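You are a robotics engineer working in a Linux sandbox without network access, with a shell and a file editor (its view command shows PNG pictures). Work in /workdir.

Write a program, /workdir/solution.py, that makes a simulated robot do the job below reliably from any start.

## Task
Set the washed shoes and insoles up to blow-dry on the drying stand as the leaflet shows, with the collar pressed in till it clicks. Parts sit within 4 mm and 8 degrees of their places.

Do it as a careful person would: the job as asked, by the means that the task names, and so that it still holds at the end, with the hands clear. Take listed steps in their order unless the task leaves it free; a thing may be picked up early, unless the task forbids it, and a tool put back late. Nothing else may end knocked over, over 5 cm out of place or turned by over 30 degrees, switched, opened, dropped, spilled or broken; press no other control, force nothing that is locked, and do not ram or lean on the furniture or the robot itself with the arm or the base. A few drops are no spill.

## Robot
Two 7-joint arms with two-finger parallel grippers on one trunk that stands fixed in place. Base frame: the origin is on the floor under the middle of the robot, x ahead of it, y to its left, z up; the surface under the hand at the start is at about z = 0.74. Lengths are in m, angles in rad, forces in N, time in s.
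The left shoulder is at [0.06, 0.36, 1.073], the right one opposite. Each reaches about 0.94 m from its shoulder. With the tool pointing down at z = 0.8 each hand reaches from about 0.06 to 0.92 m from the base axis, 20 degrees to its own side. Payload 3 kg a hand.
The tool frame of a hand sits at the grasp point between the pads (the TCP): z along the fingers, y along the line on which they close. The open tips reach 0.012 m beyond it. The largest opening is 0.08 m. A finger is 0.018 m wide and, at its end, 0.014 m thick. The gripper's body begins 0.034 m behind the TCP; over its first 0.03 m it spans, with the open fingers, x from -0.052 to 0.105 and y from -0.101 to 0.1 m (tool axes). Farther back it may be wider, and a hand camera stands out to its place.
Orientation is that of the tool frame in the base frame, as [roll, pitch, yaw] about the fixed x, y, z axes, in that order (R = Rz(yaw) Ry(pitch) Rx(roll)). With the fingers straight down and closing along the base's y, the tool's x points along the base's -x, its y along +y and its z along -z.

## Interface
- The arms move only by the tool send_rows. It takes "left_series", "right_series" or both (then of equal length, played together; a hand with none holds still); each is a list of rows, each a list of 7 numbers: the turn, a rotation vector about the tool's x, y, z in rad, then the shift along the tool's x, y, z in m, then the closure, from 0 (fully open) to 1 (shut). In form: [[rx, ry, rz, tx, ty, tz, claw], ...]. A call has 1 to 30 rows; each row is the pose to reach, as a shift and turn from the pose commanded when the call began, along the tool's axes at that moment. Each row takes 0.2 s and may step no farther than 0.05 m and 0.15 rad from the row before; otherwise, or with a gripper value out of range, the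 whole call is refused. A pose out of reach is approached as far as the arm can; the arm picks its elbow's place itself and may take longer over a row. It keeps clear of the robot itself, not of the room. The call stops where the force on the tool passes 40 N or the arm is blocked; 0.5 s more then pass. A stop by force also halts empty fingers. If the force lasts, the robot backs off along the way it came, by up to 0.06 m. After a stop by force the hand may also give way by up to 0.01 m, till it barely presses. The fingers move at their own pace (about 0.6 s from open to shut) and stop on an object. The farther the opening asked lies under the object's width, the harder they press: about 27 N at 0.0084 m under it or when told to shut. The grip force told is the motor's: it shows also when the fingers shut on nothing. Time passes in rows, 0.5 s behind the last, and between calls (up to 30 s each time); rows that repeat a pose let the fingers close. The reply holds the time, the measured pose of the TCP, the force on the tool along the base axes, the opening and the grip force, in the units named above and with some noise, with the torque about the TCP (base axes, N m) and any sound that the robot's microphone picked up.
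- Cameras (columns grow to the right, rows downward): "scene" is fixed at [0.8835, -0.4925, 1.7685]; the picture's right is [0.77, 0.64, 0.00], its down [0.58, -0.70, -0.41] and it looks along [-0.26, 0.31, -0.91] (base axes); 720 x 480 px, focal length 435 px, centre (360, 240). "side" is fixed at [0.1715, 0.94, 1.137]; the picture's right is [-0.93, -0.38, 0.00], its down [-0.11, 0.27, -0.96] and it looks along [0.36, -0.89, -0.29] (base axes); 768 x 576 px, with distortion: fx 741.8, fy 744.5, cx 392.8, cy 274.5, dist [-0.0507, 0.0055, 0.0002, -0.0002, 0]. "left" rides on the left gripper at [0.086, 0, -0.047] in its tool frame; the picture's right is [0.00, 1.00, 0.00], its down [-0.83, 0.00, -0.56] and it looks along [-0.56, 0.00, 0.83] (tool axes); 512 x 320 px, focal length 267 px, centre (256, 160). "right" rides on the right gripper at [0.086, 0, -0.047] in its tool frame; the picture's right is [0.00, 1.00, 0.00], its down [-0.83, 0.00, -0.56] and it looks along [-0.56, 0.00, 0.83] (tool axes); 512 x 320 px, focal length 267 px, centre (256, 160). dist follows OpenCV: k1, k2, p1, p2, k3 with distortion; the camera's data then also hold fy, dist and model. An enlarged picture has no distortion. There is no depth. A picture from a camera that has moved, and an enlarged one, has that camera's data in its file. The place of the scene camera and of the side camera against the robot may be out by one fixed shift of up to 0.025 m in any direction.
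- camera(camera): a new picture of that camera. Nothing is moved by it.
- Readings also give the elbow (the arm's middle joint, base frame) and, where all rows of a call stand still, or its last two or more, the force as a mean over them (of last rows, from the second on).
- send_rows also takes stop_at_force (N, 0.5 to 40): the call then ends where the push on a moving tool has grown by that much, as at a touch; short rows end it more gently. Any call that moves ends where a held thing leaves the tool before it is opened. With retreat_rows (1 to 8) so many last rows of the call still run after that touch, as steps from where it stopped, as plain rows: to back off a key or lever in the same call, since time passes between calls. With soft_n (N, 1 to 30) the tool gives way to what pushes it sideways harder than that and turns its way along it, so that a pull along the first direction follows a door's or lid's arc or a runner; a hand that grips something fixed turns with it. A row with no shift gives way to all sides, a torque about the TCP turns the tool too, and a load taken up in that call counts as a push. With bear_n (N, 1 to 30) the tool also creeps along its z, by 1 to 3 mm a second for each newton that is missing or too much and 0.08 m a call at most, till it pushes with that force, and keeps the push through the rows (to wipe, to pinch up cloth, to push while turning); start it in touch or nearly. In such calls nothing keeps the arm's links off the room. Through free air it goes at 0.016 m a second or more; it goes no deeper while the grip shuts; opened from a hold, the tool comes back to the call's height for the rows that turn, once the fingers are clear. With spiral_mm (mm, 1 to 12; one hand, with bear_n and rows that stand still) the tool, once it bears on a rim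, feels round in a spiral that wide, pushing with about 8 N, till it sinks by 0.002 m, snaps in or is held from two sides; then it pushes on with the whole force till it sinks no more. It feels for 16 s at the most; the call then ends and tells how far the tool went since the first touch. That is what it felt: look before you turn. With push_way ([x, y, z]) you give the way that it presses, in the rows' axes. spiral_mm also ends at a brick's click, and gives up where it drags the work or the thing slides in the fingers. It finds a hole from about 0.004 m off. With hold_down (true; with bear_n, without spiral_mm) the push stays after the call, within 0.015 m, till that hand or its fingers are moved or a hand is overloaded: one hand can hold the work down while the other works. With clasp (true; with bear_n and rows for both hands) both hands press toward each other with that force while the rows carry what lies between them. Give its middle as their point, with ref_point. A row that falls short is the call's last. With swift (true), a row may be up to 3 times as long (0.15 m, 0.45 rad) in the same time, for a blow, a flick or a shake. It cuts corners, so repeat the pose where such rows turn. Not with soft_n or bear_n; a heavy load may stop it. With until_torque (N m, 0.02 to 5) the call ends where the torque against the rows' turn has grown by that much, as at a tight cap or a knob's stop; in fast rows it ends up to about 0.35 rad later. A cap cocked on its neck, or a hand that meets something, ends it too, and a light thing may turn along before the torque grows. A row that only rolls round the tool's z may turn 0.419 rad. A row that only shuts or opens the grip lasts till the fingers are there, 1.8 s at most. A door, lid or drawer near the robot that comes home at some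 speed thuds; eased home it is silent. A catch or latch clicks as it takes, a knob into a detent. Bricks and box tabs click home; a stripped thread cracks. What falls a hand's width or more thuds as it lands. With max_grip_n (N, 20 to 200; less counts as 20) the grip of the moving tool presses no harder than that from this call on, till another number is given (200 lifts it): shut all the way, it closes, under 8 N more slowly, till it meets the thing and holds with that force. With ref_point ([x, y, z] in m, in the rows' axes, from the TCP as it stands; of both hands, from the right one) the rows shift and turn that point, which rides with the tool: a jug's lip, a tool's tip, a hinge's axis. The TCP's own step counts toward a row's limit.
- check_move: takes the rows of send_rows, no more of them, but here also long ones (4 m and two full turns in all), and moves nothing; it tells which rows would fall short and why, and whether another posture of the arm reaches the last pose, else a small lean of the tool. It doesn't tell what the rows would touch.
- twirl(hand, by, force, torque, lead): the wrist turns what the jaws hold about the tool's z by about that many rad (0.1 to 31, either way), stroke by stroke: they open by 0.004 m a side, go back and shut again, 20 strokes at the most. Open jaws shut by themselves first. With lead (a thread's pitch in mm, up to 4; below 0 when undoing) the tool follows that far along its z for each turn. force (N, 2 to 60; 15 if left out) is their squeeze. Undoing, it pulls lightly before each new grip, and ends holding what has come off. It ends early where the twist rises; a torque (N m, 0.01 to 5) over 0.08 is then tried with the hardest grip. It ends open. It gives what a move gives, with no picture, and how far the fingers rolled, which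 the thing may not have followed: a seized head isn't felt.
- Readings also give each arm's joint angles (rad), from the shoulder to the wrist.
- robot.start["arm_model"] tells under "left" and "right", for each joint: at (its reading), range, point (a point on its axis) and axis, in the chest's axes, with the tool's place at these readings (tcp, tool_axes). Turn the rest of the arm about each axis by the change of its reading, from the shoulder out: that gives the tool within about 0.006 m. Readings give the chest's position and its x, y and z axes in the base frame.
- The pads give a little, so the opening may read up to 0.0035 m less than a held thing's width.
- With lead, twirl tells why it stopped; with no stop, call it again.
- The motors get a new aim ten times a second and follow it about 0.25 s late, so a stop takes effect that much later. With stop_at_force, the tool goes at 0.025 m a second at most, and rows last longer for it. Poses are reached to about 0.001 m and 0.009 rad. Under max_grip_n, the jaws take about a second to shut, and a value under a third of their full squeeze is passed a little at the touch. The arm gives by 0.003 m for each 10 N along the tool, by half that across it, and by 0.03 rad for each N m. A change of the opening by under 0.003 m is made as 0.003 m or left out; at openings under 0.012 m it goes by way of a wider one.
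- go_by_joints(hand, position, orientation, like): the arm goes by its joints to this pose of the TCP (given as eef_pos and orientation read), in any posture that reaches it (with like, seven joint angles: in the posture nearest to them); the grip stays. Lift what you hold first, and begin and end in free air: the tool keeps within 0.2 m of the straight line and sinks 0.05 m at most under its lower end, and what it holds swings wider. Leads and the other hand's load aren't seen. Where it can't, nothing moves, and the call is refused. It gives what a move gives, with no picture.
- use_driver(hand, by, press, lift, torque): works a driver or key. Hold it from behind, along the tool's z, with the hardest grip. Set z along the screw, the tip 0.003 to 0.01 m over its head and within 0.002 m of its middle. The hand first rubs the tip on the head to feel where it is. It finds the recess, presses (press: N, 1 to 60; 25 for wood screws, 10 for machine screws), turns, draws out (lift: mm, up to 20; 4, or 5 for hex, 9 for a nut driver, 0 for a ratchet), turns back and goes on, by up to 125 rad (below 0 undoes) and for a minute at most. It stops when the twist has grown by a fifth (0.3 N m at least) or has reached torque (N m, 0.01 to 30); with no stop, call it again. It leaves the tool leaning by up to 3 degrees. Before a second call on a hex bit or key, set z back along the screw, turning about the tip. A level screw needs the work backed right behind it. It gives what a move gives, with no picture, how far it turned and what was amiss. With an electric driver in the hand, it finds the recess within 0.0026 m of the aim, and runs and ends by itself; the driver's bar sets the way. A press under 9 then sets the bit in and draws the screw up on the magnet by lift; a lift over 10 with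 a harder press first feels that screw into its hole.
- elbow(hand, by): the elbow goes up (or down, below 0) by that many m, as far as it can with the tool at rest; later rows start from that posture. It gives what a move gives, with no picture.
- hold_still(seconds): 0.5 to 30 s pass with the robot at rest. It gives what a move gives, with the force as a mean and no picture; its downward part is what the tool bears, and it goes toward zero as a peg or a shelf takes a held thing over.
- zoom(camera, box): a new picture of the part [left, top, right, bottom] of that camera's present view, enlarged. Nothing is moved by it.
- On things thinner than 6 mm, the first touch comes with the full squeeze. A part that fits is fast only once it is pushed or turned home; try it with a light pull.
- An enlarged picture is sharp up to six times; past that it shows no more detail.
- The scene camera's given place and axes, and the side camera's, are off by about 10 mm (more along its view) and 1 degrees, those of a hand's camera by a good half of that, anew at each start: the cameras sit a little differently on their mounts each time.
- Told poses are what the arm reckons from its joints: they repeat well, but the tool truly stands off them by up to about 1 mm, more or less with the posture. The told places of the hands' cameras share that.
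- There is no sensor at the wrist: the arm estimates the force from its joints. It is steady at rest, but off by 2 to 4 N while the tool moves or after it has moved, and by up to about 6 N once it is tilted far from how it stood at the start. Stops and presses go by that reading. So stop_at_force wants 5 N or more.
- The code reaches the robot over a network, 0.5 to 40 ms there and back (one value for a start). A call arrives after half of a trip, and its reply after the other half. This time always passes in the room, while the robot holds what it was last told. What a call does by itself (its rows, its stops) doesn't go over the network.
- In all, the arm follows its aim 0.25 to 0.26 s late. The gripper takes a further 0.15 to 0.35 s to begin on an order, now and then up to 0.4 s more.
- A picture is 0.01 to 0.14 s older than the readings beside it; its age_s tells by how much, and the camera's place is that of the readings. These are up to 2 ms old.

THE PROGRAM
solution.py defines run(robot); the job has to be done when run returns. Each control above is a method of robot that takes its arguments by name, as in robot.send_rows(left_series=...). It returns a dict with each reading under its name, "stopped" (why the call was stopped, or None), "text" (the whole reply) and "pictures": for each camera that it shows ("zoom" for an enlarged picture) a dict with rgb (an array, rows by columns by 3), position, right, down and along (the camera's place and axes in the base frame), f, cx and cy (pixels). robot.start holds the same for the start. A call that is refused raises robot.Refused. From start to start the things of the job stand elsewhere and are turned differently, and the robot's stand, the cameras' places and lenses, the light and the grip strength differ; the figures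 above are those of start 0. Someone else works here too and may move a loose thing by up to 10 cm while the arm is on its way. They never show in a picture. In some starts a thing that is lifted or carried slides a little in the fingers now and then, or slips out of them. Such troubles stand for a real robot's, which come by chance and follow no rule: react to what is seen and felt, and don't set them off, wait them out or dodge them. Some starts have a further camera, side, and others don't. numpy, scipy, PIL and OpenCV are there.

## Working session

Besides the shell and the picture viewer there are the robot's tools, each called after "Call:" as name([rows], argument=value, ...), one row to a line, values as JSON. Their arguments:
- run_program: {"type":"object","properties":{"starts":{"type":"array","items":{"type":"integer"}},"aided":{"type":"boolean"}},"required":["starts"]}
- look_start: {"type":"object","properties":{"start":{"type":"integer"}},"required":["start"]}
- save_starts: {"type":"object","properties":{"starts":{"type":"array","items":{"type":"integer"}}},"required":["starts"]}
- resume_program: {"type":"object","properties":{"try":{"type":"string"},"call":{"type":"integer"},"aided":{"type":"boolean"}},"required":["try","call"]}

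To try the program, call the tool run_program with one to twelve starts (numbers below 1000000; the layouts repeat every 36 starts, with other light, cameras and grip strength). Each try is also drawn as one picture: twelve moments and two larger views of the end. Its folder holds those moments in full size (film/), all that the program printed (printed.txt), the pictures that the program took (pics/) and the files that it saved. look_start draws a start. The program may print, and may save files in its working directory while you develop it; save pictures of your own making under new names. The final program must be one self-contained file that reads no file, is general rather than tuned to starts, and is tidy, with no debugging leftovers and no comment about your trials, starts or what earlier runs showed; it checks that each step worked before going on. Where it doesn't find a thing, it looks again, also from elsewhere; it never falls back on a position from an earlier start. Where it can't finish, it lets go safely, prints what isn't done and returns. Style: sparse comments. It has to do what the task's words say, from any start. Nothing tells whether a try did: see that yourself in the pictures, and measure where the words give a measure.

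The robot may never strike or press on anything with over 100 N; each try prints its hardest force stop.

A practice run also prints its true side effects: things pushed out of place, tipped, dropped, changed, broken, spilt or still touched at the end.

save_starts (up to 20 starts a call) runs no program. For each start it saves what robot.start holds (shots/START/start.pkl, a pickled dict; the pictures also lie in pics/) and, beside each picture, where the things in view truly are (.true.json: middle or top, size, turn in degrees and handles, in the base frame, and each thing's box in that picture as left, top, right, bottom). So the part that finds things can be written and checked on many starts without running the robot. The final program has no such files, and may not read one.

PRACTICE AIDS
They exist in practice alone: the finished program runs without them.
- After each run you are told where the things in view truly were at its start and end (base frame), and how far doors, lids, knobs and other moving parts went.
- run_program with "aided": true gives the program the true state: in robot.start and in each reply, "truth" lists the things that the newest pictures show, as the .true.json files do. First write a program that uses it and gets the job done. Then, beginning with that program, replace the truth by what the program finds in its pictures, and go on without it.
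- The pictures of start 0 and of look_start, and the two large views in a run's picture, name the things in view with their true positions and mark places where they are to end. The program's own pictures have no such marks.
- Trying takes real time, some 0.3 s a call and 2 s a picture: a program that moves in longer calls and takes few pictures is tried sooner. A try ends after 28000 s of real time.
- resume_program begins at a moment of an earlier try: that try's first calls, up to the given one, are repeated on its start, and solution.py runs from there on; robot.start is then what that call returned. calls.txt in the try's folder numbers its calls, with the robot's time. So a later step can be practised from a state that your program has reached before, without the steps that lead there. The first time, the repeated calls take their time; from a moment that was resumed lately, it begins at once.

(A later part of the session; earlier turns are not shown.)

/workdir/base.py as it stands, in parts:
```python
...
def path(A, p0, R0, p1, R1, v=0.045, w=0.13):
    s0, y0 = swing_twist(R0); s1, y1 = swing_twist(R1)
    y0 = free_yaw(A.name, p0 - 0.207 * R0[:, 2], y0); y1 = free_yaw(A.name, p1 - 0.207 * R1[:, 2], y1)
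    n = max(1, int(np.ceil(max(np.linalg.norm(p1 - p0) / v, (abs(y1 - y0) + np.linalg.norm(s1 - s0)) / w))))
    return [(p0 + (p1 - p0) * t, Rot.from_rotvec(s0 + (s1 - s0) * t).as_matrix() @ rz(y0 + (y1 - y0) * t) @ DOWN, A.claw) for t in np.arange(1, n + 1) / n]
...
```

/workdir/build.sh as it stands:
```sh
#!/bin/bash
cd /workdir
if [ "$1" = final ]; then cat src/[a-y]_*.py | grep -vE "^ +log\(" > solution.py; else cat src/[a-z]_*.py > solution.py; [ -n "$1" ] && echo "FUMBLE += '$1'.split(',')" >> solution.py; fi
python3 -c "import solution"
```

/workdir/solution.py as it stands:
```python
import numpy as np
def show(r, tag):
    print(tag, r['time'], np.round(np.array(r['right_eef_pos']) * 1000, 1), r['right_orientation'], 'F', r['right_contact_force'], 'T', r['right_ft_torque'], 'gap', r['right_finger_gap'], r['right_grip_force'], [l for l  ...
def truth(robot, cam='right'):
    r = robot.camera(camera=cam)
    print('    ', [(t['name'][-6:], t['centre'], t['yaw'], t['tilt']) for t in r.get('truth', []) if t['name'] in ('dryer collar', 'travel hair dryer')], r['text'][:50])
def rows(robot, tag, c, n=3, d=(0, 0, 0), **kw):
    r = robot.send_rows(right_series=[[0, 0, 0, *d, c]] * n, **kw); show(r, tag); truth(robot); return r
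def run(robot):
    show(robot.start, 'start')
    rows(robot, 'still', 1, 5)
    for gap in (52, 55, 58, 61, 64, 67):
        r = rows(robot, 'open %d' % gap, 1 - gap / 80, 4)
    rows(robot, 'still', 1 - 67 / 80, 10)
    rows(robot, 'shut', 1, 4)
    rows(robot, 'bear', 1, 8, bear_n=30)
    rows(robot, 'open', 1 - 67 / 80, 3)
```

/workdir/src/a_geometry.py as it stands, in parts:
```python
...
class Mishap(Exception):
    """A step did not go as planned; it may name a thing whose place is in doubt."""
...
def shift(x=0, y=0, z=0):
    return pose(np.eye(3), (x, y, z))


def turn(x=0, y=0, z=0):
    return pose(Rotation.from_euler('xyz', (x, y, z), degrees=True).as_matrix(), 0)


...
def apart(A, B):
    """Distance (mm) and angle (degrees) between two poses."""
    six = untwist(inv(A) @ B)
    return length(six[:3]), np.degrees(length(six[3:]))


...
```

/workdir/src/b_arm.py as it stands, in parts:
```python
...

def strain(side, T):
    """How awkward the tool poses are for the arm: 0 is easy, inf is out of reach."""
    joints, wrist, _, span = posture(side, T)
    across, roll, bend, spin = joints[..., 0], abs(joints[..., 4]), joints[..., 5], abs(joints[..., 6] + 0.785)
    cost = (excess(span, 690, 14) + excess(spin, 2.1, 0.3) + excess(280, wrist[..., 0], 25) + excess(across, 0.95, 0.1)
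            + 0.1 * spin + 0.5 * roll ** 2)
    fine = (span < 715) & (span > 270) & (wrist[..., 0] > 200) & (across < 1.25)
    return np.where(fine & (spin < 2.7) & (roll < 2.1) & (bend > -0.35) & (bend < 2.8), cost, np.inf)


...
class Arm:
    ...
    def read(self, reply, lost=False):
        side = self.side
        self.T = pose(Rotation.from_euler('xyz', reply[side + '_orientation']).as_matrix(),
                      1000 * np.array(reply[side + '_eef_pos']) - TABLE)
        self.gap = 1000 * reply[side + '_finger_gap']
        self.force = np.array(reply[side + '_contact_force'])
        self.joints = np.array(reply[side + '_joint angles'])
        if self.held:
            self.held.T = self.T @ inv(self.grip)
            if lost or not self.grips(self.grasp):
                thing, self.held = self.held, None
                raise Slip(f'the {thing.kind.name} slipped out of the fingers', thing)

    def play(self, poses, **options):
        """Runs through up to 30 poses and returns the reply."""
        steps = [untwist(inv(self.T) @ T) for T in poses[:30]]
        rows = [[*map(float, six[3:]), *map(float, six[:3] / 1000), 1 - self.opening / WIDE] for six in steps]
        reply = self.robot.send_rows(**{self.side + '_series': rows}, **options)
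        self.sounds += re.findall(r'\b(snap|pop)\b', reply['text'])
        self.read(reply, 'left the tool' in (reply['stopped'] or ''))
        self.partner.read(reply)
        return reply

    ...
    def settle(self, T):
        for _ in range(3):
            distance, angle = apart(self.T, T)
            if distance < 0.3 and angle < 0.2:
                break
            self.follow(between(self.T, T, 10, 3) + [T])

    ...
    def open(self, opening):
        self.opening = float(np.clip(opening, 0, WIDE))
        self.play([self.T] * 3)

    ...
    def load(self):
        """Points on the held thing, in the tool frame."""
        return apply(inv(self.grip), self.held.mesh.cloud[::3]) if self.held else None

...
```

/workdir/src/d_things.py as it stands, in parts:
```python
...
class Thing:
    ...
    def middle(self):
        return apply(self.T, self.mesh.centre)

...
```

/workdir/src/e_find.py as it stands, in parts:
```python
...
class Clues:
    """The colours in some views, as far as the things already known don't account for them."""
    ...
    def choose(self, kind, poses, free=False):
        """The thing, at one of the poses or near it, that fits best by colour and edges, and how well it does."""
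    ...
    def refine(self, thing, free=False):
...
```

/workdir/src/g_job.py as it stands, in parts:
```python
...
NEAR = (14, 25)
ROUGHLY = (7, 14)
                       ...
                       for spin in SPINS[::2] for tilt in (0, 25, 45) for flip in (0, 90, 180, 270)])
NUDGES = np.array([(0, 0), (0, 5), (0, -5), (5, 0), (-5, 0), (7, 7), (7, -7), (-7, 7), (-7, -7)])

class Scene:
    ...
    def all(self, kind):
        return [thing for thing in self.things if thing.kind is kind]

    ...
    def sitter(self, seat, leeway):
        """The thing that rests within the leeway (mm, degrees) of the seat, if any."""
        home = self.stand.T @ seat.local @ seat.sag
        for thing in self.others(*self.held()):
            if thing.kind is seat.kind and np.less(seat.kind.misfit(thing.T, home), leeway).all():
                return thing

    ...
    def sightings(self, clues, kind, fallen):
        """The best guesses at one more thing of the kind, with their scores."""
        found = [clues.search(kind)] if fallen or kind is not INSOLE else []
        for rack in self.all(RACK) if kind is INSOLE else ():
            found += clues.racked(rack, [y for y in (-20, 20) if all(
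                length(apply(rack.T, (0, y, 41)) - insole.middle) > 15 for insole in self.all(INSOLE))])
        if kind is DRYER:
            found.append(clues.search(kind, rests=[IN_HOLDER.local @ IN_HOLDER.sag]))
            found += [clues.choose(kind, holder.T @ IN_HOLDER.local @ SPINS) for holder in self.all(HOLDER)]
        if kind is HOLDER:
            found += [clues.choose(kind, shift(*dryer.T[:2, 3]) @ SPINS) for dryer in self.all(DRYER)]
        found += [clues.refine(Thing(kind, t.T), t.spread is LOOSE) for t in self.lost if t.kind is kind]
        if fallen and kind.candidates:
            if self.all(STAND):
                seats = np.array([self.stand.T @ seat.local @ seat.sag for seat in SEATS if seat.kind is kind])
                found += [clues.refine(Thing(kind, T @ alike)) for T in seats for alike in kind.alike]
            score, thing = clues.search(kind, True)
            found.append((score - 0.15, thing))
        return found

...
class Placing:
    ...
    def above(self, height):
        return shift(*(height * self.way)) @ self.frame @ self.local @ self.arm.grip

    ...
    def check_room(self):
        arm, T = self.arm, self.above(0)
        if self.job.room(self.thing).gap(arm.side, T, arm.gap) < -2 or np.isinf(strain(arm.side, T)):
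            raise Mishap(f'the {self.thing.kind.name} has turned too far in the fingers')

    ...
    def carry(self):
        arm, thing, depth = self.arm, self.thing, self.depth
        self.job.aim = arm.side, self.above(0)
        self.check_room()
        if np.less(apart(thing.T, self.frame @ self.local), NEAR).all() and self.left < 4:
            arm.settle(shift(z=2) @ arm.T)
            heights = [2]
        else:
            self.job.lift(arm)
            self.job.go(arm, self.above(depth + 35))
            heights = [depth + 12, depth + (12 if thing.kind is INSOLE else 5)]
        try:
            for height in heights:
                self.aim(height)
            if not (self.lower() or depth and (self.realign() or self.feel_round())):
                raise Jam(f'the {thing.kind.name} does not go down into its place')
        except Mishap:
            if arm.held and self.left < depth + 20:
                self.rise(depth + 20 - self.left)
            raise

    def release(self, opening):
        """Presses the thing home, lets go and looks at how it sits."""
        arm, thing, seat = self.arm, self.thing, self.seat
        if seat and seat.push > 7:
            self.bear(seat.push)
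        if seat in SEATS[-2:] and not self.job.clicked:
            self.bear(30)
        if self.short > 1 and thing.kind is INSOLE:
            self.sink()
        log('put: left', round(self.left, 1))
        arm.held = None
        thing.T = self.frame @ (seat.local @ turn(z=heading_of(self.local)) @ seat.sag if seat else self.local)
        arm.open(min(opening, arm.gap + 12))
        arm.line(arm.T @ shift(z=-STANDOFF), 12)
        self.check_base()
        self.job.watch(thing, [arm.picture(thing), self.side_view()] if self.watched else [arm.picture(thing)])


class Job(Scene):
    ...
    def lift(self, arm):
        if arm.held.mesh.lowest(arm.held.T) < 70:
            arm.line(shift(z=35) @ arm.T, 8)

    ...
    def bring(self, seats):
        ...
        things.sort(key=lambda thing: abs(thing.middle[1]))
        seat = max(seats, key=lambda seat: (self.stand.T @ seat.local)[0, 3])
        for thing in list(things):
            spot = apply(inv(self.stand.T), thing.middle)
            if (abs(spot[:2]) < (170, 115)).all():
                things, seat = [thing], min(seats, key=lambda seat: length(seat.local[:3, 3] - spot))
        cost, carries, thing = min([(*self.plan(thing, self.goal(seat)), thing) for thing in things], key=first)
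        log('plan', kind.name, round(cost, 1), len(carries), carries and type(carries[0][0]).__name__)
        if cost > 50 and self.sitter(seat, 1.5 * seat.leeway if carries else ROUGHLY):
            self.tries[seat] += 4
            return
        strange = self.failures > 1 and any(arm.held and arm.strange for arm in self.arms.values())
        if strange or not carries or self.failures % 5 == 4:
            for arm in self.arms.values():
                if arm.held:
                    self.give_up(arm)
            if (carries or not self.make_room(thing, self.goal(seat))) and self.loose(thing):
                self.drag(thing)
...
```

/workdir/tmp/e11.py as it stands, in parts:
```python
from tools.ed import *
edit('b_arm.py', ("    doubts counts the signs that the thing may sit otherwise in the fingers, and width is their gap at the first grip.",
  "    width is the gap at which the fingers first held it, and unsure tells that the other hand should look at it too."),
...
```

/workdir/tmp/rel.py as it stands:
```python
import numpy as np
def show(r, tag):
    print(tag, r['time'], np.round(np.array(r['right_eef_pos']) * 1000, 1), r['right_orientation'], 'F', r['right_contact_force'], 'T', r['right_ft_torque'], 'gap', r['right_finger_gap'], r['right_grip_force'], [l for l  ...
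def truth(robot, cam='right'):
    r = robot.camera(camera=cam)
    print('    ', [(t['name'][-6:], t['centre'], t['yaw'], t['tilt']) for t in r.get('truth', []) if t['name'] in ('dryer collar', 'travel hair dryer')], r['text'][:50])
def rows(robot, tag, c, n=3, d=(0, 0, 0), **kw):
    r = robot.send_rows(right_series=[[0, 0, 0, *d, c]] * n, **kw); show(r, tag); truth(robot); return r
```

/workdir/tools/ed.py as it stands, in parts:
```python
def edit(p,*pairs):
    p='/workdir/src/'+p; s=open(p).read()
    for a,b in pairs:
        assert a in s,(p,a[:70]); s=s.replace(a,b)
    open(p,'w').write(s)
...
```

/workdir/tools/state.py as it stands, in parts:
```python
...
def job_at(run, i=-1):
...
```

Call:
resume_program(try="067_start210", call=872, aided=true)

```text
start 210: the program ran to its end; ended at 1348 s after 22 calls; force stops 0; side effects: none; picture: runs/070_start210/film.png
truly, at the start (base frame, m): drying stand middle [0.662, -0.09, 0.761], turned -93.0 degrees; washed green shoe middle [0.386, 0.125, 0.774], turned -154.0 degrees; washed insole middle [0.729, 0.241, 0.782], turned -85.0 degrees; pipe joiner middle [0.928, -0.293, 0.771], turned -167.0 degrees; air spout middle [0.505, -0.511, 0.768], turned 129.0 degrees; washed green shoe middle [0.637, 0.218, 0.774], turned -85.0 degrees; washed insole middle [0.769, 0.244, 0.782], turned -85.0 degrees; pipe joiner middle [0.442, -0.246, 0.771], turned -148.0 degrees; air spout middle [0.412, -0.144, 0.768], turned -1.0 degrees; scent cartridge middle [0.586, -0.357, 0.751], turned 10.0 degrees; travel hair dryer middle [0.718, -0.382, 0.817], turned -89.0 degrees; dryer collar middle [0.507, -0.344, 0.76], turned -177.0 degrees; wooden insole holder middle [0.751, 0.243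, 0.76], turned -85.0 degrees; wooden dryer holder middle [0.717, -0.337, 0.758], turned -89.0 degrees; leaflet middle [0.93, -0.042, 0.873], turned -89.0 degrees
truly, at the end (base frame, m): drying stand middle [0.662, -0.09, 0.761], turned -93.0 degrees; washed green shoe middle [0.709, -0.029, 0.786], turned -92.0 degrees; washed insole middle [0.561, -0.028, 0.784], turned -93.0 degrees; pipe joiner middle [0.615, -0.155, 0.789], turned -13.0 degrees; air spout middle [0.704, -0.12, 0.822], turned -91.0 degrees; washed green shoe middle [0.62, -0.029, 0.786], turned -94.0 degrees; washed insole middle [0.765, -0.034, 0.784], turned -93.0 degrees; pipe joiner middle [0.703, -0.159, 0.789], turned -150.0 degrees; air spout middle [0.619, -0.116, 0.822], turned -95.0 degrees; travel hair dryer middle [0.653, -0.267, 0.855], turned -94.0 degrees; dryer collar middle [0.656, -0.222, 0.794], turned -156.0 degrees; wooden dryer holder middle [0.716, -0.337, 0.758], turned -89.0 degrees; leaflet middle [0.93, -0.042, 0.873], turned -89.0 degrees
[] 
still 1329.3 [ 656.2 -225.7  898.6] [3.133, 0.01, -1.967] F [-3.9, 1.0, 5.4] T [-0.13, 0.01, -0.08] gap 0.0554 42.0 [] 
     [(' dryer', [0.654, -0.267, 0.855], -93.0, 2), ('collar', [0.656, -0.222, 0.794], -156.0, 0)] taken
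open 52 1331.1 [ 656.  -225.9  898.8] [3.131, 0.012, -1.967] F [-2.0, 0.1, -2.5] T [-0.05, -0.15, -0.15] gap 0.0556 21.6 [] 
     [(' dryer', [0.654, -0.267, 0.855], -93.0, 2), ('collar', [0.656, -0.222, 0.794], -156.0, 0)] taken
open 55 1332.5 [ 656.  -225.9  898.9] [3.131, 0.012, -1.967] F [-1.9, 0.0, -2.4] T [-0.06, -0.12, -0.14] gap 0.0556 21.3 [] 
     [(' dryer', [0.654, -0.267, 0.855], -93.0, 2), ('collar', [0.656, -0.222, 0.794], -156.0, 0)] taken
open 58 1334.4 [ 656.  -225.7  898.5] [3.13, 0.012, -1.965] F [-1.3, -0.2, 0.3] T [0.0, -0.36, -0.08] gap 0.0582 0.0 [] 
     [(' dryer', [0.653, -0.267, 0.855], -93.0, 2), ('collar', [0.656, -0.222, 0.794], -156.0, 0)] taken
open 61 1335.8 [ 656.  -225.7  898.5] [3.13, 0.012, -1.965] F [-1.4, -0.1, 0.2] T [0.01, -0.37, -0.06] gap 0.0612 0.0 [] 
     [(' dryer', [0.653, -0.267, 0.855], -93.0, 2), ('collar', [0.656, -0.222, 0.794], -156.0, 0)] taken
open 64 1337.1 [ 656.  -225.7  898.5] [3.13, 0.012, -1.965] F [-1.3, -0.2, 0.3] T [-0.01, -0.38, -0.07] gap 0.0642 0.0 [] 
     [(' dryer', [0.653, -0.267, 0.855], -93.0, 2), ('collar', [0.656, -0.222, 0.794], -156.0, 0)] taken
open 67 1338.5 [ 656.  -225.7  898.5] [3.13, 0.012, -1.965] F [-1.3, -0.1, 0.2] T [-0.03, -0.37, -0.05] gap 0.0672 0.2 [] 
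     [(' dryer', [0.653, -0.267, 0.855], -93.0, 2), ('collar', [0.656, -0.222, 0.794], -156.0, 0)] taken
still 1341.1 [ 656.  -225.7  898.5] [3.13, 0.012, -1.965] F [-1.4, -0.2, 0.2] T [0.02, -0.38, -0.06] gap 0.0672 0.0 [] 
     [(' dryer', [0.653, -0.267, 0.855], -93.0, 2), ('collar', [0.656, -0.222, 0.794], -156.0, 0)] taken
shut 1342.9 [ 656.  -225.7  898.5] [3.13, 0.012, -1.965] F [-1.5, -0.1, 0.2] T [0.02, -0.36, -0.08] gap 0.0554 42.6 [] 
     [(' dryer', [0.653, -0.267, 0.855], -93.0, 2), ('collar', [0.656, -0.222, 0.794], -156.0, 0)] taken
bear 1345.1 [ 657.9 -222.6  898.2] [3.135, 0.018, -1.965] F [-7.8, 2.2, 30.3] T [-0.15, 0.09, -0.05] gap 0.0554 42.5 [] 
     [(' dryer', [0.655, -0.265, 0.856], -93.0, 1), ('collar', [0.656, -0.222, 0.794], -156.0, 0)] taken
open 1347.5 [ 657.8 -223.2  898.4] [3.131, 0.021, -1.963] F [-1.8, -0.1, -0.3] T [-0.12, -0.25, 0.06] gap 0.0674 0.1 [] 
     [(' dryer', [0.653, -0.267, 0.855], -94.0, 2), ('collar', [0.656, -0.222, 0.794], -156.0, 0)] taken
```

```bash
cd /workdir; cat tmp/rel.py > solution.py; cat >> solution.py <<'EOF'
def run(robot):
    rows(robot, 'open', 1 - 67.4 / 80, 3)
    rows(robot, 'still', 1 - 67.4 / 80, 5)
    rows(robot, 'shut', 1, 3)
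    rows(robot, 'bear', 1, 8, bear_n=8, soft_n=4)
    rows(robot, 'bear', 1, 8, bear_n=30)
    r = robot.send_rows(right_series=[[0, 0, 0, 0, 0, 0, 1 - g / 80] for g in (52, 52, 55, 58, 61, 64, 67)]); show(r, 'ramp'); truth(robot)
EOF
```

```text
(no output)
```

Call:
resume_program(try="067_start210", call=872, aided=true)

```text
start 210: the program ran to its end; ended at 1340 s after 12 calls; force stops 0; side effects: none; picture: runs/071_start210/film.png
truly, at the start (base frame, m): drying stand middle [0.662, -0.09, 0.761], turned -93.0 degrees; washed green shoe middle [0.386, 0.125, 0.774], turned -154.0 degrees; washed insole middle [0.729, 0.241, 0.782], turned -85.0 degrees; pipe joiner middle [0.928, -0.293, 0.771], turned -167.0 degrees; air spout middle [0.505, -0.511, 0.768], turned 129.0 degrees; washed green shoe middle [0.637, 0.218, 0.774], turned -85.0 degrees; washed insole middle [0.769, 0.244, 0.782], turned -85.0 degrees; pipe joiner middle [0.442, -0.246, 0.771], turned -148.0 degrees; air spout middle [0.412, -0.144, 0.768], turned -1.0 degrees; scent cartridge middle [0.586, -0.357, 0.751], turned 10.0 degrees; travel hair dryer middle [0.718, -0.382, 0.817], turned -89.0 degrees; dryer collar middle [0.507, -0.344, 0.76], turned -177.0 degrees; wooden insole holder middle [0.751, 0.243, 0.76], turned -85.0 degrees; wooden dryer holder middle [0.717, -0.337, 0.758], turned -89.0 degrees; leaflet middle [0.93, -0.042, 0.873], turned -89.0 degrees
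truly, at the end (base frame, m): drying stand middle [0.662, -0.09, 0.761], turned -93.0 degrees; washed green shoe middle [0.709, -0.029, 0.786], turned -92.0 degrees; washed insole middle [0.561, -0.028, 0.784], turned -93.0 degrees; pipe joiner middle [0.615, -0.155, 0.789], turned -12.0 degrees; air spout middle [0.704, -0.12, 0.822], turned -91.0 degrees; washed green shoe middle [0.62, -0.029, 0.786], turned -94.0 degrees; washed insole middle [0.765, -0.034, 0.784], turned -93.0 degrees; pipe joiner middle [0.703, -0.159, 0.789], turned -150.0 degrees; air spout middle [0.618, -0.116, 0.822], turned -94.0 degrees; scent cartridge middle [0.656, -0.221, 0.769], turned 87.0 degrees; travel hair dryer middle [0.648, -0.339, 0.786], turned -157.0 degrees; dryer collar middle [0.657, -0.268, 0.809], turned -158.0 degrees; wooden dryer holder middle [0.717, -0.337, 0.758], turned -89.0 degrees; leaflet middle [0.93, -0.042, 0.873], turned -89.0 degrees
open 1329.5 [ 656.1 -225.8  898.9] [3.133, 0.012, -1.967] F [-0.7, 0.1, -1.2] T [-0.04, -0.26, 0.27] gap 0.0674 0.0 ['heard: pop'] 
     [(' dryer', [0.653, -0.268, 0.856], -92.0, 4), ('collar', [0.655, -0.223, 0.796], -155.0, 2)] taken
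still 1331.1 [ 656.  -225.8  898.7] [3.131, 0.012, -1.967] F [-0.7, 0.2, -1.2] T [-0.03, -0.26, 0.29] gap 0.0674 0.0 [] 
     [(' dryer', [0.648, -0.339, 0.786], -157.0, 92), ('collar', [0.657, -0.268, 0.809], -158.0, 93)] taken
shut 1332.9 [ 656.  -225.8  898.7] [3.131, 0.012, -1.967] F [-0.7, 0.1, -1.2] T [-0.02, -0.24, 0.29] gap 0.0 29.8 [] 
     [(' dryer', [0.648, -0.339, 0.786], -157.0, 92), ('collar', [0.657, -0.268, 0.809], -158.0, 93)] taken
bear 1335.1 [ 656.  -224.9  868.2] [3.131, 0.012, -1.976] F [-1.2, -0.1, -0.5] T [0.1, -0.17, 0.1] gap 0.0 29.8 [] 
     [(' dryer', [0.648, -0.339, 0.786], -157.0, 92), ('collar', [0.657, -0.268, 0.809], -158.0, 93)] taken
bear 1337.3 [ 655.6 -224.3  820.5] [3.131, 0.012, -1.976] F [-0.8, -1.1, -0.5] T [0.0, -0.17, 0.12] gap 0.0 29.8 [] 
     [(' dryer', [0.648, -0.339, 0.786], -157.0, 92), ('collar', [0.657, -0.268, 0.809], -158.0, 93)] taken
ramp 1339.8 [ 655.7 -224.5  820.6] [3.133, 0.012, -1.976] F [-0.7, -1.1, -0.3] T [-0.01, -0.15, 0.13] gap 0.067 0.0 [] 
     [(' dryer', [0.648, -0.339, 0.786], -157.0, 92), ('collar', [0.657, -0.268, 0.809], -158.0, 93)] taken
```

```bash
cd /workdir; cat tmp/rel.py > solution.py; cat >> solution.py <<'EOF'
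def run(robot):
    rows(robot, 'open', 1 - 58.5 / 80, 3)
    rows(robot, 'still', 1 - 58.5 / 80, 5)
    rows(robot, 'open', 1 - 67.4 / 80, 3)
    rows(robot, 'still', 1 - 67.4 / 80, 5)
EOF
```

```text
(no output)
```

Call:
resume_program(try="067_start210", call=872, aided=true)

```text
start 210: the program ran to its end; ended at 1334 s after 8 calls; force stops 0; side effects: none; picture: runs/072_start210/film.png
truly, at the start (base frame, m): drying stand middle [0.662, -0.09, 0.761], turned -93.0 degrees; washed green shoe middle [0.386, 0.125, 0.774], turned -154.0 degrees; washed insole middle [0.729, 0.241, 0.782], turned -85.0 degrees; pipe joiner middle [0.928, -0.293, 0.771], turned -167.0 degrees; air spout middle [0.505, -0.511, 0.768], turned 129.0 degrees; washed green shoe middle [0.637, 0.218, 0.774], turned -85.0 degrees; washed insole middle [0.769, 0.244, 0.782], turned -85.0 degrees; pipe joiner middle [0.442, -0.246, 0.771], turned -148.0 degrees; air spout middle [0.412, -0.144, 0.768], turned -1.0 degrees; scent cartridge middle [0.586, -0.357, 0.751], turned 10.0 degrees; travel hair dryer middle [0.718, -0.382, 0.817], turned -89.0 degrees; dryer collar middle [0.507, -0.344, 0.76], turned -177.0 degrees; wooden insole holder middle [0.751, 0.243, 0.76], turned -85.0 degrees; wooden dryer holder middle [0.717, -0.337, 0.758], turned -89.0 degrees; leaflet middle [0.93, -0.042, 0.873], turned -89.0 degrees
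truly, at the end (base frame, m): drying stand middle [0.662, -0.09, 0.761], turned -93.0 degrees; washed green shoe middle [0.709, -0.029, 0.786], turned -92.0 degrees; washed insole middle [0.561, -0.028, 0.784], turned -93.0 degrees; pipe joiner middle [0.615, -0.155, 0.789], turned -12.0 degrees; air spout middle [0.704, -0.12, 0.822], turned -91.0 degrees; washed green shoe middle [0.62, -0.029, 0.786], turned -94.0 degrees; washed insole middle [0.765, -0.034, 0.784], turned -93.0 degrees; pipe joiner middle [0.703, -0.159, 0.789], turned -150.0 degrees; air spout middle [0.618, -0.116, 0.822], turned -94.0 degrees; travel hair dryer middle [0.653, -0.267, 0.855], turned -93.0 degrees; dryer collar middle [0.656, -0.222, 0.794], turned -156.0 degrees; wooden dryer holder middle [0.716, -0.337, 0.758], turned -89.0 degrees; leaflet middle [0.93, -0.042, 0.873], turned -89.0 degrees
open 1329.3 [ 656.2 -226.   898.9] [3.133, 0.012, -1.967] F [-0.7, 0.1, -0.8] T [0.05, -0.24, 0.18] gap 0.0584 0.0 [] 
     [(' dryer', [0.653, -0.267, 0.855], -93.0, 2), ('collar', [0.656, -0.222, 0.794], -156.0, 0)] taken
still 1330.9 [ 656.  -225.8  898.7] [3.131, 0.012, -1.967] F [-0.7, 0.0, -0.7] T [0.04, -0.23, 0.18] gap 0.0584 0.0 [] 
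     [(' dryer', [0.653, -0.267, 0.855], -93.0, 2), ('collar', [0.656, -0.222, 0.794], -156.0, 0)] taken
open 1332.3 [ 656.  -225.8  898.7] [3.131, 0.012, -1.967] F [-0.8, 0.0, -0.8] T [0.03, -0.25, 0.17] gap 0.0674 0.1 [] 
     [(' dryer', [0.653, -0.267, 0.855], -93.0, 2), ('collar', [0.656, -0.222, 0.794], -156.0, 0)] taken
still 1333.9 [ 656.  -225.8  898.7] [3.131, 0.012, -1.967] F [-0.7, 0.1, -0.8] T [0.05, -0.24, 0.17] gap 0.0674 0.1 [] 
     [(' dryer', [0.653, -0.267, 0.855], -93.0, 2), ('collar', [0.656, -0.222, 0.794], -156.0, 0)] taken
```

```bash
cd /workdir; sed -n '340,$p' runs/068_start223/log.txt | grep -vE "unwind|fit (stand|shoe|insole|dryer|collar|leaflet)" | cut -c1-150 | head -40; cat src/e_find.py
```

```text
[611 788s] MISHAP there is no way to bring the joiner to its place
[622 834s]  fit spout 2 q 0.89 [707.1 -10.7  54.    0.4  -4.3 -89.4] moved 0.7 0.2
[622 834s] FLIP
[622 834s] FLIP
[622 834s] FLIP
[622 834s] FLIP
[622 834s] find joiner 0.62 [873.5 110.6   0.   -0.   -0.  -87.2]
[622 834s] FLIP
[622 834s] FLIP
[622 834s] FLIP
[622 834s] FLIP
[622 834s] find joiner 0.59 [1038.2 -234.7   33.8   85.5   39.    10. ]
[657 898s] FLIP
[657 898s] FLIP
[657 898s] FLIP
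[657 898s] FLIP
[657 898s] find joiner 0.61 [1076.  -319.5   35.2  112.9   52.3   32.2]
[657 898s] FLIP
[657 898s] FLIP
[657 898s] FLIP
[657 898s] find joiner 0.61 [1058.  -320.    40.9 -118.3  -49.5 -128.2]
[698 964s] FLIP
[698 964s] FLIP
[698 964s] find joiner 0.66 [ 787.4  -53.4   20.     6.    -4.  -149.5]
[698 964s] FLIP
[698 964s] FLIP
[698 964s] FLIP
[698 964s] FLIP
[698 964s] find joiner 0.66 [ 787.4  -53.4   20.     6.    -4.  -149.5]
[734 1026s] FLIP
[734 1026s] FLIP
[734 1026s] find joiner 0.69 [1031.4 -404.7   40.5   90.8   44.4   20.7]
[734 1026s] FLIP
[734 1026s] find joiner 0.71 [1075.  -392.3   38.1  121.    51.4   48.5]
[740 1040s] END shoe [1.1 0.3]
[740 1040s] END shoe [1.6 0.4]
[740 1040s] END insole [1.1 5.1]
[740 1040s] END insole [0.8 4.6]
[740 1040s] END joiner [0.4 0. ]
[740 1040s] END joiner None


# ---------------------------------------------------------------- finding things

# Per colour letter: log red/green, log blue/green and log brightness against the grey table, then their spreads.
PALETTE = {'w': (0, 0, 0, 0.025, 0.025, 0.45), 'c': (0.045, -0.05, 0.2, 0.02, 0.025, 0.4),
           'k': (-0.02, 0.01, -1.1, 0.06, 0.05, 0.45), 'n': (-0.08, 0.1, -1, 0.04, 0.04, 0.4),
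           'f': (-0.05, 0.07, -0.3, 0.025, 0.025, 0.3), 't': (-0.19, 0.04, -0.3, 0.05, 0.025, 0.5),
           'b': (-0.22, 0.2, -0.35, 0.05, 0.04, 0.5), 'g': (-0.42, -0.19, -0.7, 0.15, 0.06, 0.4),
           'l': (-0.31, -0.95, -0.45, 0.09, 0.35, 0.5), 'y': (0.28, -1.1, -0.5, 0.06, 0.3, 0.4),
           'o': (0.77, -0.75, -0.75, 0.22, 0.28, 0.6), 'd': (0.24, -0.33, -0.35, 0.05, 0.1, 0.5),
           'p': (0.19, 0.03, 0.15, 0.045, 0.04, 0.5)}
LETTERS = {letter: k for k, letter in enumerate(PALETTE)} | {'m': 0, 'h': 11}
RANDOM = np.random.default_rng(1)


def white_of(views):
    logs = np.log(np.vstack([view.rgb[::4, ::4].reshape(-1, 3) for view in views]) + 4.0)
    return np.median(logs - logs.mean(1, keepdims=True), 0) + np.median(logs)


def colours_of(view):
    """For each colour letter, how much each pixel belongs to it; grey counts for more where it shows edges."""
    if view.colours is None:
        r, g, b = (np.log(cv2.GaussianBlur(view.rgb.astype(np.float32), (0, 0), 0.8) + 4)
                   - view.arm.white.astype(np.float32)).transpose(2, 0, 1)
        features = r - g, b - g, (r + g + b) / 3
        odds = np.array([(1 + sum(((f - m) / s) ** 2 for f, m, s in zip(features, row, row[3:])) / 12) ** -7.5
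                         / np.prod(row[3:]) ** 0.5 for row in PALETTE.values()], np.float32)
        odds /= odds.sum(0) + 1e-3
        slope = np.hypot(*np.gradient(view.smooth.mean(2)))
        busy = np.clip(cv2.GaussianBlur(np.minimum(slope, 0.25), (0, 0), view.f / 120) * 10 - 0.55, 0, 1)
        odds[LETTERS['n']] += odds[2] * np.clip(-2 * features[2] - 2, 0, 0.9)
        grey, square = odds[:3].sum(0), np.ones((int(view.f / 14),) * 2)
        odds[:3] = ((grey - odds[2] * (1 - busy)) * (0.4 + 0.6 * busy),
                    cv2.morphologyEx(np.minimum(1.3 * odds[1] + 0.4 * odds[0], 1) * busy, cv2.MORPH_CLOSE, square),
                    np.maximum(odds[2], grey * np.clip(2 * cv2.morphologyEx(features[2], cv2.MORPH_BLACKHAT, square)
                                                       - 0.3, 0, 1)))
        view.colours = (odds * 255).astype(np.uint8)
    return view.colours


def cover(view, mesh, T):
    """The pixels that the mesh covers, with a small margin."""
    mask = np.zeros(view.rgb.shape[:2], np.uint8)
    corners = apply(T, mesh.triangles)
    pixels = view.project(corners[(apply(inv(view.T), corners)[..., 2] > 10).all(1)])[0]
    for triangle in pixels[(pixels.max(1) > 0).all(1) & (pixels.min(1) < view.size).all(1)]:
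        cv2.fillConvexPoly(mask, triangle.astype(np.int32), 1)
    return cv2.dilate(mask, np.ones((5, 5))) > 0


def table_edges(views):
    """Where the grey top ends at the front and on the left, or None where the views don't tell."""
    def edge(steps, points):
        grey, seen = 0, 0
        for view in views:
            pixels, inside = view.project(points)
            inside &= (pixels[..., 1] < 225) | (abs(pixels[..., 0] - view.centre[0]) < 60)
            grey += (inside * (sample(view.smooth, pixels)[..., 2] ** 2 > 0.5 * np.exp(view.arm.white[2]))
                     * (sample(colours_of(view)[0], pixels) > 70)).sum(1)
            seen += inside.sum(1)
        ends = np.flatnonzero((seen > 10) & (grey < 0.35 * seen))
        return steps[ends[0]] if len(ends) else None

    xs, ys = np.arange(400, 100, -5.0), np.arange(540, 850, 5.0)
    return (edge(xs, np.array([[(x, y, 0) for y in range(100, 560, 8)] for x in xs])),
            edge(ys, np.array([[(x, y, 0) for x in range(400, 1000, 8)] for y in ys])))


def tell_ends(thing, views, others):
    """Turns a joiner's model end for end if the dark disc shows at its other end; in doubt it stands upright."""
    def darkness(view, T):
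        top = apply(T, (0, 0, 62.3))
        way = view.T[:3, 3] - top
        scale = view.f / length(way)
        rings = view.project(top)[0] + scale * np.multiply.outer((1.5, 9, 12, 18, 24), SPINS[:, :2, 0])
        light = 2 * np.log(sample(view.smooth, rings).mean(2))
        weight = max(dot(unit(way), T[:3, 2]) - 0.35, 0) * min(scale, 1) * view.sees(top[None], others)[0]
        return weight * (np.percentile(light[1:], 75) - np.median(light[0]) - 0.5)

    over, least = thing.T @ shift(z=62) @ turn(x=180), -0.02 if thing.T[2, 2] < -0.9 else 0.06
    if thing.kind is JOINER and sum(darkness(view, over) - darkness(view, thing.T) for view in views) > least:
        log('FLIP')
        thing.T = over


class Clues:
    """The colours in some views, as far as the things already known don't account for them."""

    def __init__(self, views, known, table):
        self.views, self.known, self.table = views, [], table
        self.maps = [np.pad(colours_of(view) / np.float32(127.5) - 1, ((0, 0), (1, 1), (1, 1))) for view in views]
        for view, maps in zip(views, self.maps):
            maps[LETTERS['d'], maps[LETTERS['n']] > -0.3] = 0
            for mesh, T in view.hands:
                maps[:, 1:-1, 1:-1][:, cover(view, mesh, T)] = 0
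        for thing in known:
            self.add(thing)

    def add(self, thing):
        self.known.append(thing)
        letters = PALETTE if thing.kind is LEAFLET else {'w', 'c', *thing.mesh.colours}
        own = [LETTERS[letter] for letter in letters]
        for view, maps in zip(self.views, self.maps):
            mask = cover(view, thing.mesh, thing.T)
            values = np.maximum(maps[:, rows + 1, columns + 1], 0)
            values[LETTERS['n']] *= 'k' not in letters or values[LETTERS['k']] == 0
            values[own] = 0
            maps[:, rows + 1, columns + 1] = values
            fringe = np.pad(cv2.dilate(mask.astype(np.uint8), np.ones((9, 9))), 1) > 0
            maps[0, fringe] = np.minimum(maps[0, fringe], 0)

    def agreement(self, kind, poses, unseen=0.15, count=None):
        """How well the colours agree with each pose, from -1 to 1; unseen is the weight of spots that don't show."""
        spots, normals, letters = (part[:count] for part in kind.marks)
        total, weight = 0, 0.1 * len(spots)
        for view, maps in zip(self.views, self.maps):
            local = (inv(view.T) @ poses).astype(np.float32)
            points = local[:, :3, :3] @ spots.T + local[:, :3, 3:]
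            depth = np.maximum(points[:, 2], 40)
            facing = np.maximum(-np.einsum('nik,nik->nk', local[:, :3, :3] @ normals.T, points), 0) * 350 / depth ** 2
            u, v = (np.clip(points[:, k] * view.f / depth + view.centre[k] + 1, 0, view.size[k] + 1).astype(int)
                    for k in (0, 1))
            values = maps[[LETTERS[letter] for letter in letters], v, u] * (points[:, 2] > 40)
            total += (values * np.minimum(facing, 2)).sum(1)
            weight += (np.where(values == 0, unseen, 1) * np.minimum(facing, 2)).sum(1)
        return total / weight

    def guesses(self, kind, cue, turns):
        """Poses on the table that each put a spot of the cue colour on a pixel of that colour."""
        rays = []
        for view, maps in zip(self.views, self.maps):
            pixels = np.argwhere(maps[LETTERS[cue]] > 0.4)[:, ::-1] - 0.5
            ways = np.c_[(pixels - view.centre) / view.f, np.ones(len(pixels))] @ view.T[:3, :3].T
            ways = -ways[ways[:, 2] < -0.3] / ways[ways[:, 2] < -0.3, 2:]
            rays.append(np.c_[view.T[:3, 3] + ways * view.T[2, 3], -ways])
        rays = np.vstack(rays)
        rays = rays[self.table.holds(rays[:, :3] + 25 * rays[:, 3:]) & (rays[:, 0] > self.table.front + 10)]
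        if not len(rays):
            return turns[:0]
        rays = RANDOM.choice(rays, len(turns))
        spots, _, letters = kind.marks
        spots, share = spots[letters == cue], RANDOM.random((len(turns), 1))
        spots = share * RANDOM.choice(spots, len(turns)) + (1 - share) * spots.mean(0)
        spots = np.einsum('nij,nj->ni', turns[:, :3, :3], spots)
        poses = turns.copy()
        poses[:, :3, 3] = rays[:, :3] + rays[:, 3:] * (spots[:, 2:] + turns[:, 2:3, 3]) - spots
        return poses

    def climb(self, kind, poses, free):
        """Improves the most promising poses at random; returns the best ones with their agreement."""
        scores = np.concatenate([self.agreement(kind, poses[k:k + 1000], 0.6, 150) for k in range(0, len(poses), 1000)])
        centre = shift(*kind.mesh.centre)
        freedom = np.array([1, 1, 0.6 * free, free, free, float(kind is not LEAFLET)])
        freedom *= np.repeat([kind.mesh.radius, 1.3], 3)
        for keep, size in ((70, 0.2), (50, 0.15), (40, 0.1), (30, 0.07), (20, 0.05), (14, 0.03), (14, 0.02)):
            for _ in range(1 + 2 * free):
                best = np.argsort(-scores)
                cells = np.c_[poses[best, :2, 3] / 2 / size / freedom[0], poses[best, :3, 2] / 0.5,
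                              poses[best, :3, 0] / 0.5 * (not kind.round)].round()
                best = best[np.sort(np.unique(cells, axis=0, return_index=True)[1])[:keep]]
                steps = RANDOM.normal(size=(len(best), 12, 6)) * size * freedom
                steps[:, 0] = 0
                trials = np.repeat(poses[best, None] @ centre, 12, 1).reshape(-1, 4, 4)
                trials[:, :3, :3] = Rotation.from_rotvec(steps.reshape(-1, 6)[:, 3:]).as_matrix() @ trials[:, :3, :3]
                trials[:, :3, 3] += steps.reshape(-1, 6)[:, :3]
                trials = trials @ inv(centre)
                trials[:, 2, 3] += free * np.maximum(-kind.mesh.lowest(trials), 0)
                results = self.agreement(kind, trials, 0.6, 6000 // keep + 80).reshape(-1, 12)
                poses, scores = trials[results.argmax(1) + 12 * np.arange(len(best))], results.max(1)
        return poses[np.argsort(-scores)], -np.sort(-scores)

    def best_views(self, thing):
        def worth(view):
            return view.project(apply(thing.T, thing.kind.marks[0]))[1].mean() / length(view.T[:3, 3] - thing.middle)
        return sorted(self.views, key=worth)[-4:]

    def choose(self, kind, poses, free=False):
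        """The thing, at one of the poses or near it, that fits best by colour and edges, and how well it does."""
        choice, tried = (-1, None), []
        if len(poses):
            poses, scores = self.climb(kind, poses, free)
            for T in poses[scores > 0.4 * scores[0]]:
                if len(tried) < 6 and all(kind.differ(T, other) for other in tried):
                    tried.append(T)
                    choice = max(choice, self.refine(Thing(kind, T), free), key=first)
        for changes in (kind.reversals, kind.alike) if choice[1] else ():
            choice = max([choice, *(self.refine(Thing(kind, choice[1].T @ T), free) for T in changes)], key=first)
        return choice

    def refine(self, thing, free=False):
        views = self.best_views(thing)
        for reaches in ((9, 6, 4, 3), (4, 2.5, 2, 1.5)):
            found = fit(thing, views, self.known, reaches, LOOSE if free else thing.spread)
        tell_ends(thing, views, self.known)
        if any(other.kind is thing.kind and length(other.middle - thing.middle) < 20 for other in self.known):
            return -1, thing
        if not self.table.holds(thing.middle, 10):
            return -1, thing
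        return found + self.agreement(thing.kind, thing.T[None])[0], thing

    def search(self, kind, fallen=False, rests=None):
        """Looks for a thing in one of these rests, in a usual one or, if fallen, in any pose at all."""
        if fallen:
            turns = np.tile(np.eye(4), (12000, 1, 1))
            downs = RANDOM.choice(kind.mesh.sides, len(turns), p=kind.mesh.side_shares)
            downs = unit(downs + RANDOM.choice([0, 0.1, 0.6], (len(turns), 1)) * RANDOM.normal(size=downs.shape))
            across = unit(np.cross(downs, RANDOM.normal(size=downs.shape)))
            turns[:, :3, :3] = np.stack([across, np.cross(across, downs), -downs], 1)
            turns[:, 2, 3] = RANDOM.choice([0, 0, 0, 12, 42], len(turns)) - kind.mesh.lowest(turns)
        else:
            yaws = [-90] if kind is LEAFLET else range(0, 360, 5)
            turns = RANDOM.choice([turn(z=yaw) @ rest for yaw in yaws for rest in rests or kind.rests], 2500)
        cue = 'w' if fallen and kind is JOINER else kind.cue
        return self.choose(kind, self.guesses(kind, cue, turns), fallen)

    def racked(self, rack, slots):
        """The insoles that stand in these slots of the rack, each with how well it fits."""
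        def attempt(ends):
            pair = [Thing(INSOLE, rack.T @ shift(0, y, 10) @ turn(z=end)) for y, end in zip(slots, ends)]
            for reaches in ((6, 4, 3), (3, 2, 1.5)):
                found = [fit(thing, self.best_views(thing), self.known + [t for t in pair if t is not thing], reaches,
                             (4, 0.5, 0, 0.1, 0, 0.02)) for thing in pair]
            return [(share + self.agreement(INSOLE, thing.T[None])[0], thing) for share, thing in zip(found, pair)]

        return max(map(attempt, itertools.product((0, 180), repeat=len(slots))), key=lambda a: sum(c[0] for c in a))
```

```bash
cd /workdir; cat tools/off.py tools/state.py tools/ed.py; cat py; cat tmp/e1.py | head -20
```

```text
import sys; sys.path.insert(0,'/workdir')
import pickle,warnings; warnings.filterwarnings('ignore')
import solution as S
from solution import *
S.log=lambda *a: print(*a)
BYNAME={k.name:k for k in NAMES.values()}
class FArm: pass
def load(run,sel=lambda d:True,mount='last'):
    D=pickle.load(open(f'/workdir/runs/{run}/views.pkl','rb')); arms={}
    for side in SIDES:
        a=arms[side]=FArm(); a.side=side; a.held=None
        ms=[d['mount'] for d in D if d['side']==side]; a.mount=ms[-1] if mount=='last' and ms else np.eye(4)
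    for side in SIDES:
        p=arms[side].partner=FArm(); p.T=shift(z=-5000); p.gap=80
    V=[]
    for i,d in enumerate(D):
        d['i']=i
        if not sel(d): continue
        a=arms[d['side']]; a.T=d['T']; a.gap=d['gap']
        v=View(a,dict(rgb=cv2.imdecode(np.frombuffer(d['png'],np.uint8),1),f=d['f'],cx=d['cx'],cy=d['cy'])); v.d=d; V.append(v)
    return arms,V
def things_of(v): return [Thing(BYNAME[n],T.copy()) for n,T,h in v.d['things']]
from tools.off import *
def job_at(run, i=-1):
    D=pickle.load(open(f'/workdir/runs/{run}/views.pkl','rb')); d=D[i]
    job=Job.__new__(Job); job.things=[Thing(BYNAME[n],T.copy()) for n,T,h in d['things']]
    job.table=Table()
    arms,V=load(run,lambda d:d['i']<4,None)
    locate_fingers(arms['left'],V); arms['left'].white=white_of(V); job.table.measure(V)
    job.arms=arms; job.tries=dict.fromkeys(SEATS,0); job.sounds=["snap"]; job.done=set(); job.setbacks=[]
    for a in arms.values(): a.T=PARK[a.side]; a.opening=a.gap=80
    return job
def edit(p,*pairs):
    p='/workdir/src/'+p; s=open(p).read()
    for a,b in pairs:
        assert a in s,(p,a[:70]); s=s.replace(a,b)
    open(p,'w').write(s)
def cut(p,a,b,new):
    p='/workdir/src/'+p; s=open(p).read(); i=s.index(a); j=s.index(b,i) if b else len(s)
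    open(p,'w').write(s[:i]+new+s[j:])
#!/bin/bash
cd /workdir; PYTHONPATH=/workdir:$PYTHONPATH exec python3 "$@"
import sys; sys.path.insert(0,'/workdir')
from tools.ed import *
cut('g_job.py','    def move_aside(self, thing):','    def make_room(','''    def move_aside(self, thing):
        """Lays the thing down on a free spot some way off, as it lies if it is loose; False if there is no way."""
        kind, room = thing.kind, self.room(thing)
        levels = [shift(*-apply(T, thing.mesh.centre)[:2], -thing.mesh.lowest(T)) @ T
                  for T in ([thing.T] if self.loose(thing) else kind.rests)]
        poses = np.array([shift(*spot) @ spin @ level for spot in self.free_spots(thing, room) for spin in SPINS
                          for level in levels if length(spot - thing.middle[:2]) > 110])
        for _ in range(5 if len(poses) else 0):
            cost, carries = self.plan(thing, Stop(kind, poses, abs(poses[:, 1, 3]) / 30))
            log('ASIDE', kind.name, thing.middle.round(), round(cost, 1), len(carries))
            if cost > 90:
                break
            if self.carry(thing, *carries[0]) and len(carries) == 1:
                return True
        return False

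''')
cut('g_job.py','''        source, stop, side, g = carries[0]
```

```bash
cd /workdir; cat > tmp/e1.py <<'EOF'
import sys; sys.path.insert(0,'/workdir')
from tools.ed import *
edit('b_arm.py',
('''def strain(side, T):
    """How awkward''','''def strain(side, T, reach=715):
    """How awkward'''),
('fine = (span < 715) &','fine = (span < reach) &'),
('''        self.joints = np.array(reply[side + '_joint angles'])
''','''        self.joints = np.array(reply[side + '_joint angles'])
        self.sounds += re.findall(r'\\b(snap|pop)\\b', reply['text'])
'''),
('''        self.sounds += re.findall(r'\\b(snap|pop)\\b', reply['text'])
        self.read(reply, 'left''','''        self.read(reply, 'left'''),
)
edit('g_job.py',
('np.isinf(strain(arm.side, T)):\n            raise Mishap(f\'the {self.thing.kind.name} has turned','np.isinf(strain(arm.side, T, 719)):\n            raise Mishap(f\'the {self.thing.kind.name} has turned'),
('''        arm, thing, depth = self.arm, self.thing, self.depth
        self.job.aim = arm.side, self.above(0)
        self.check_room()
        if np.less(apart(thing.T, self.frame @ self.local), NEAR).all() and self.left < 4:
            arm.settle(shift(z=2) @ arm.T)
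            heights = [2]
        else:
            self.job.lift(arm)
''','''        """A spout that only needs setting right is never pulled off, for its joiner would come along."""
        arm, thing, depth = self.arm, self.thing, self.depth
        self.job.aim = arm.side, self.above(0)
        there = np.less(apart(thing.T, self.frame @ self.local), NEAR).all() and self.left < 4
        if there:
            arm.settle(shift(z=2) @ arm.T)
            heights = [2]
        else:
            self.check_room()
            self.job.lift(arm)
'''),
('''        except Mishap:
            if arm.held and self.left < depth + 20:
''','''        except Mishap:
            if arm.held and there and thing.kind is SPOUT:
                log('LEFT ON')
                return self.job.setbacks.append(self.job.aim)
            if arm.held and self.left < depth + 20:
'''),
('''        """Presses the thing home, lets go and looks at how it sits."""
''','''        """Presses the thing home, lets go and looks at how it sits.

        The dryer is let go by degrees: if it tips over with a jolt, it can lever the collar out.
        """
'''),
('''        arm.open(min(opening, arm.gap + 12))
''','''        for step in arm.gap + np.array([-3.5, 2.5, 12] if thing.kind is DRYER and seat else [12]):
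            arm.open(min(opening, step))
'''),
('''        if cost > 50 and self.sitter(seat, 1.5 * seat.leeway if carries else ROUGHLY):
''','''        if kind is SPOUT and self.sitter(seat, ROUGHLY) and (len(carries) > 1 or cost > 33):
            cost, carries = np.inf, []
        if cost > 50 and self.sitter(seat, 1.5 * seat.leeway if carries else ROUGHLY):
'''),
('''                found += [clues.refine(Thing(kind, T @ alike)) for T in seats for alike in kind.alike]
''','''                found += [clues.refine(Thing(kind, T @ alike)) for T in seats for alike in kind.alike]
                score, thing = clues.choose(kind, (seats[:, None] @ ASKEW).reshape(-1, 4, 4), True)
                found.append((score - 0.1, thing))
'''),
('''NUDGES =''','''ASKEW = np.array([shift(z=rise) @ spin @ turn(y=12) @ inv(spin) for rise in (6, 13, 20) for spin in SPINS[::3]])
NUDGES ='''),
)
EOF
python3 tmp/e1.py; ./build.sh
python3 -c "
import pickle; d=pickle.load(open('shots/0/start.pkl','rb')); print(d.keys()); print(d['text'][:1500])" | cut -c1-200 | head -30
cat > tmp/t1.py <<'EOF'
from tools.state import *
import time
S.log=lambda *a: None
arms,V=load('068_start223')
for a in arms.values(): a.white=V[-1].d['white']
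for lo,hi in ((600,611),(612,622),(623,657),(658,698)):
    W=[v for v in V if lo<=v.d['n']<=hi]
    for v in W: v.arm.white=v.d['white']
    job=job_at('068_start223',[v.d['i'] for v in V if v.d['n']==622][0]); job.lost=[]; job.built_in={}
    print(lo,hi,len(W),[t.kind.name for t in job.things if t.kind is JOINER])
    for rep in range(3):
        t0=time.time(); clues=Clues(W,job.things,job.table)
        f=job.sightings(clues,JOINER,True)
        print('  ',[(round(s,2),t and t.middle.round().tolist(),t and round(np.degrees(np.arccos(min(t.T[2,2],1))))) for s,t in f[-2:]],round(time.time()-t0,1))
EOF
./py tmp/t1.py
```

```text
dict_keys(['stopped', 'text', 'time', 'left_eef_pos', 'left_orientation', 'left_contact_force', 'left_ft_torque', 'left_finger_gap', 'left_grip_force', 'left_joint angles', 'left_elbow', 'right_eef_po
time: 0.0
left_eef_pos: [0.5088, 0.1775, 1.0412]
left_orientation: [3.142, 0.0, 3.141]
left_contact_force: [0.0, 0.0, 0.0]
left_ft_torque: [0.0, 0.0, 0.0]
left_finger_gap: 0.08
left_grip_force: 0.0
left_joint angles: [0.29, -0.154, 0.096, 2.327, 0.017, 0.969, 0.374]
left_elbow: [0.089, 0.343, 1.398]
right_eef_pos: [0.6086, -0.2202, 1.0249]
right_orientation: [3.141, 0.0, -3.14]
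right_contact_force: [0.0, 0.0, 0.0]
right_ft_torque: [0.0, 0.0, 0.0]
right_finger_gap: 0.08
right_grip_force: 0.0
right_joint angles: [0.175, 0.101, 0.077, 2.066, -0.009, 0.974, 0.255]
right_elbow: [0.1711, -0.334, 1.3789]
chest position: [0.0001, -0.0, 1.0729]
chest axes: [[1.0, 0.0004, 0.0], [-0.0004, 1.0, 0.0], [0.0, 0.0, 1.0]]
600 611 3 ['joiner']
   [(np.float64(0.36), [775.0, -35.0, 66.0], 139), (np.float64(0.56), [1110.0, 270.0, 23.0], 117)] 1.3
   [(np.float64(0.37), [787.0, -67.0, 59.0], 21), (np.float64(0.61), [1121.0, 286.0, 20.0], 110)] 1.3
   [(np.float64(0.8), [790.0, -47.0, 66.0], 12), (np.float64(0.6), [996.0, 276.0, 59.0], 100)] 1.2
612 622 3 ['joiner']
   [(np.float64(0.86), [790.0, -47.0, 66.0], 14), (np.float64(0.56), [1077.0, -273.0, 27.0], 86)] 1.5
   [(np.float64(0.55), [786.0, -50.0, 65.0], 14), (np.float64(0.57), [1043.0, -264.0, 36.0], 83)] 1.5
   [(np.float64(0.86), [790.0, -47.0, 66.0], 14), (np.float64(0.56), [1065.0, -265.0, 30.0], 83)] 1.4
623 657 8 ['joiner']
   [(-1.1, None, None), (np.float64(0.71), [1109.0, -422.0, 19.0], 108)] 1.9
   [(np.float64(0.33), [719.0, -58.0, 66.0], 140), (np.float64(0.76), [1101.0, -421.0, 21.0], 107)] 1.9
   [(-1.1, None, None), (np.float64(0.66), [1033.0, -341.0, 44.0], 108)] 1.8
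658 698 8 ['joiner']
   [(np.float64(0.45), [799.0, -62.0, 97.0], 22), (np.float64(0.87), [1097.0, -505.0, 25.0], 102)] 2.0
   [(np.float64(0.47), [781.0, -50.0, 81.0], 34), (np.float64(0.85), [1110.0, -518.0, 21.0], 107)] 1.9
   [(np.float64(0.41), [803.0, -48.0, 76.0], 60), (np.float64(0.76), [1027.0, -411.0, 51.0], 101)] 2.0
```

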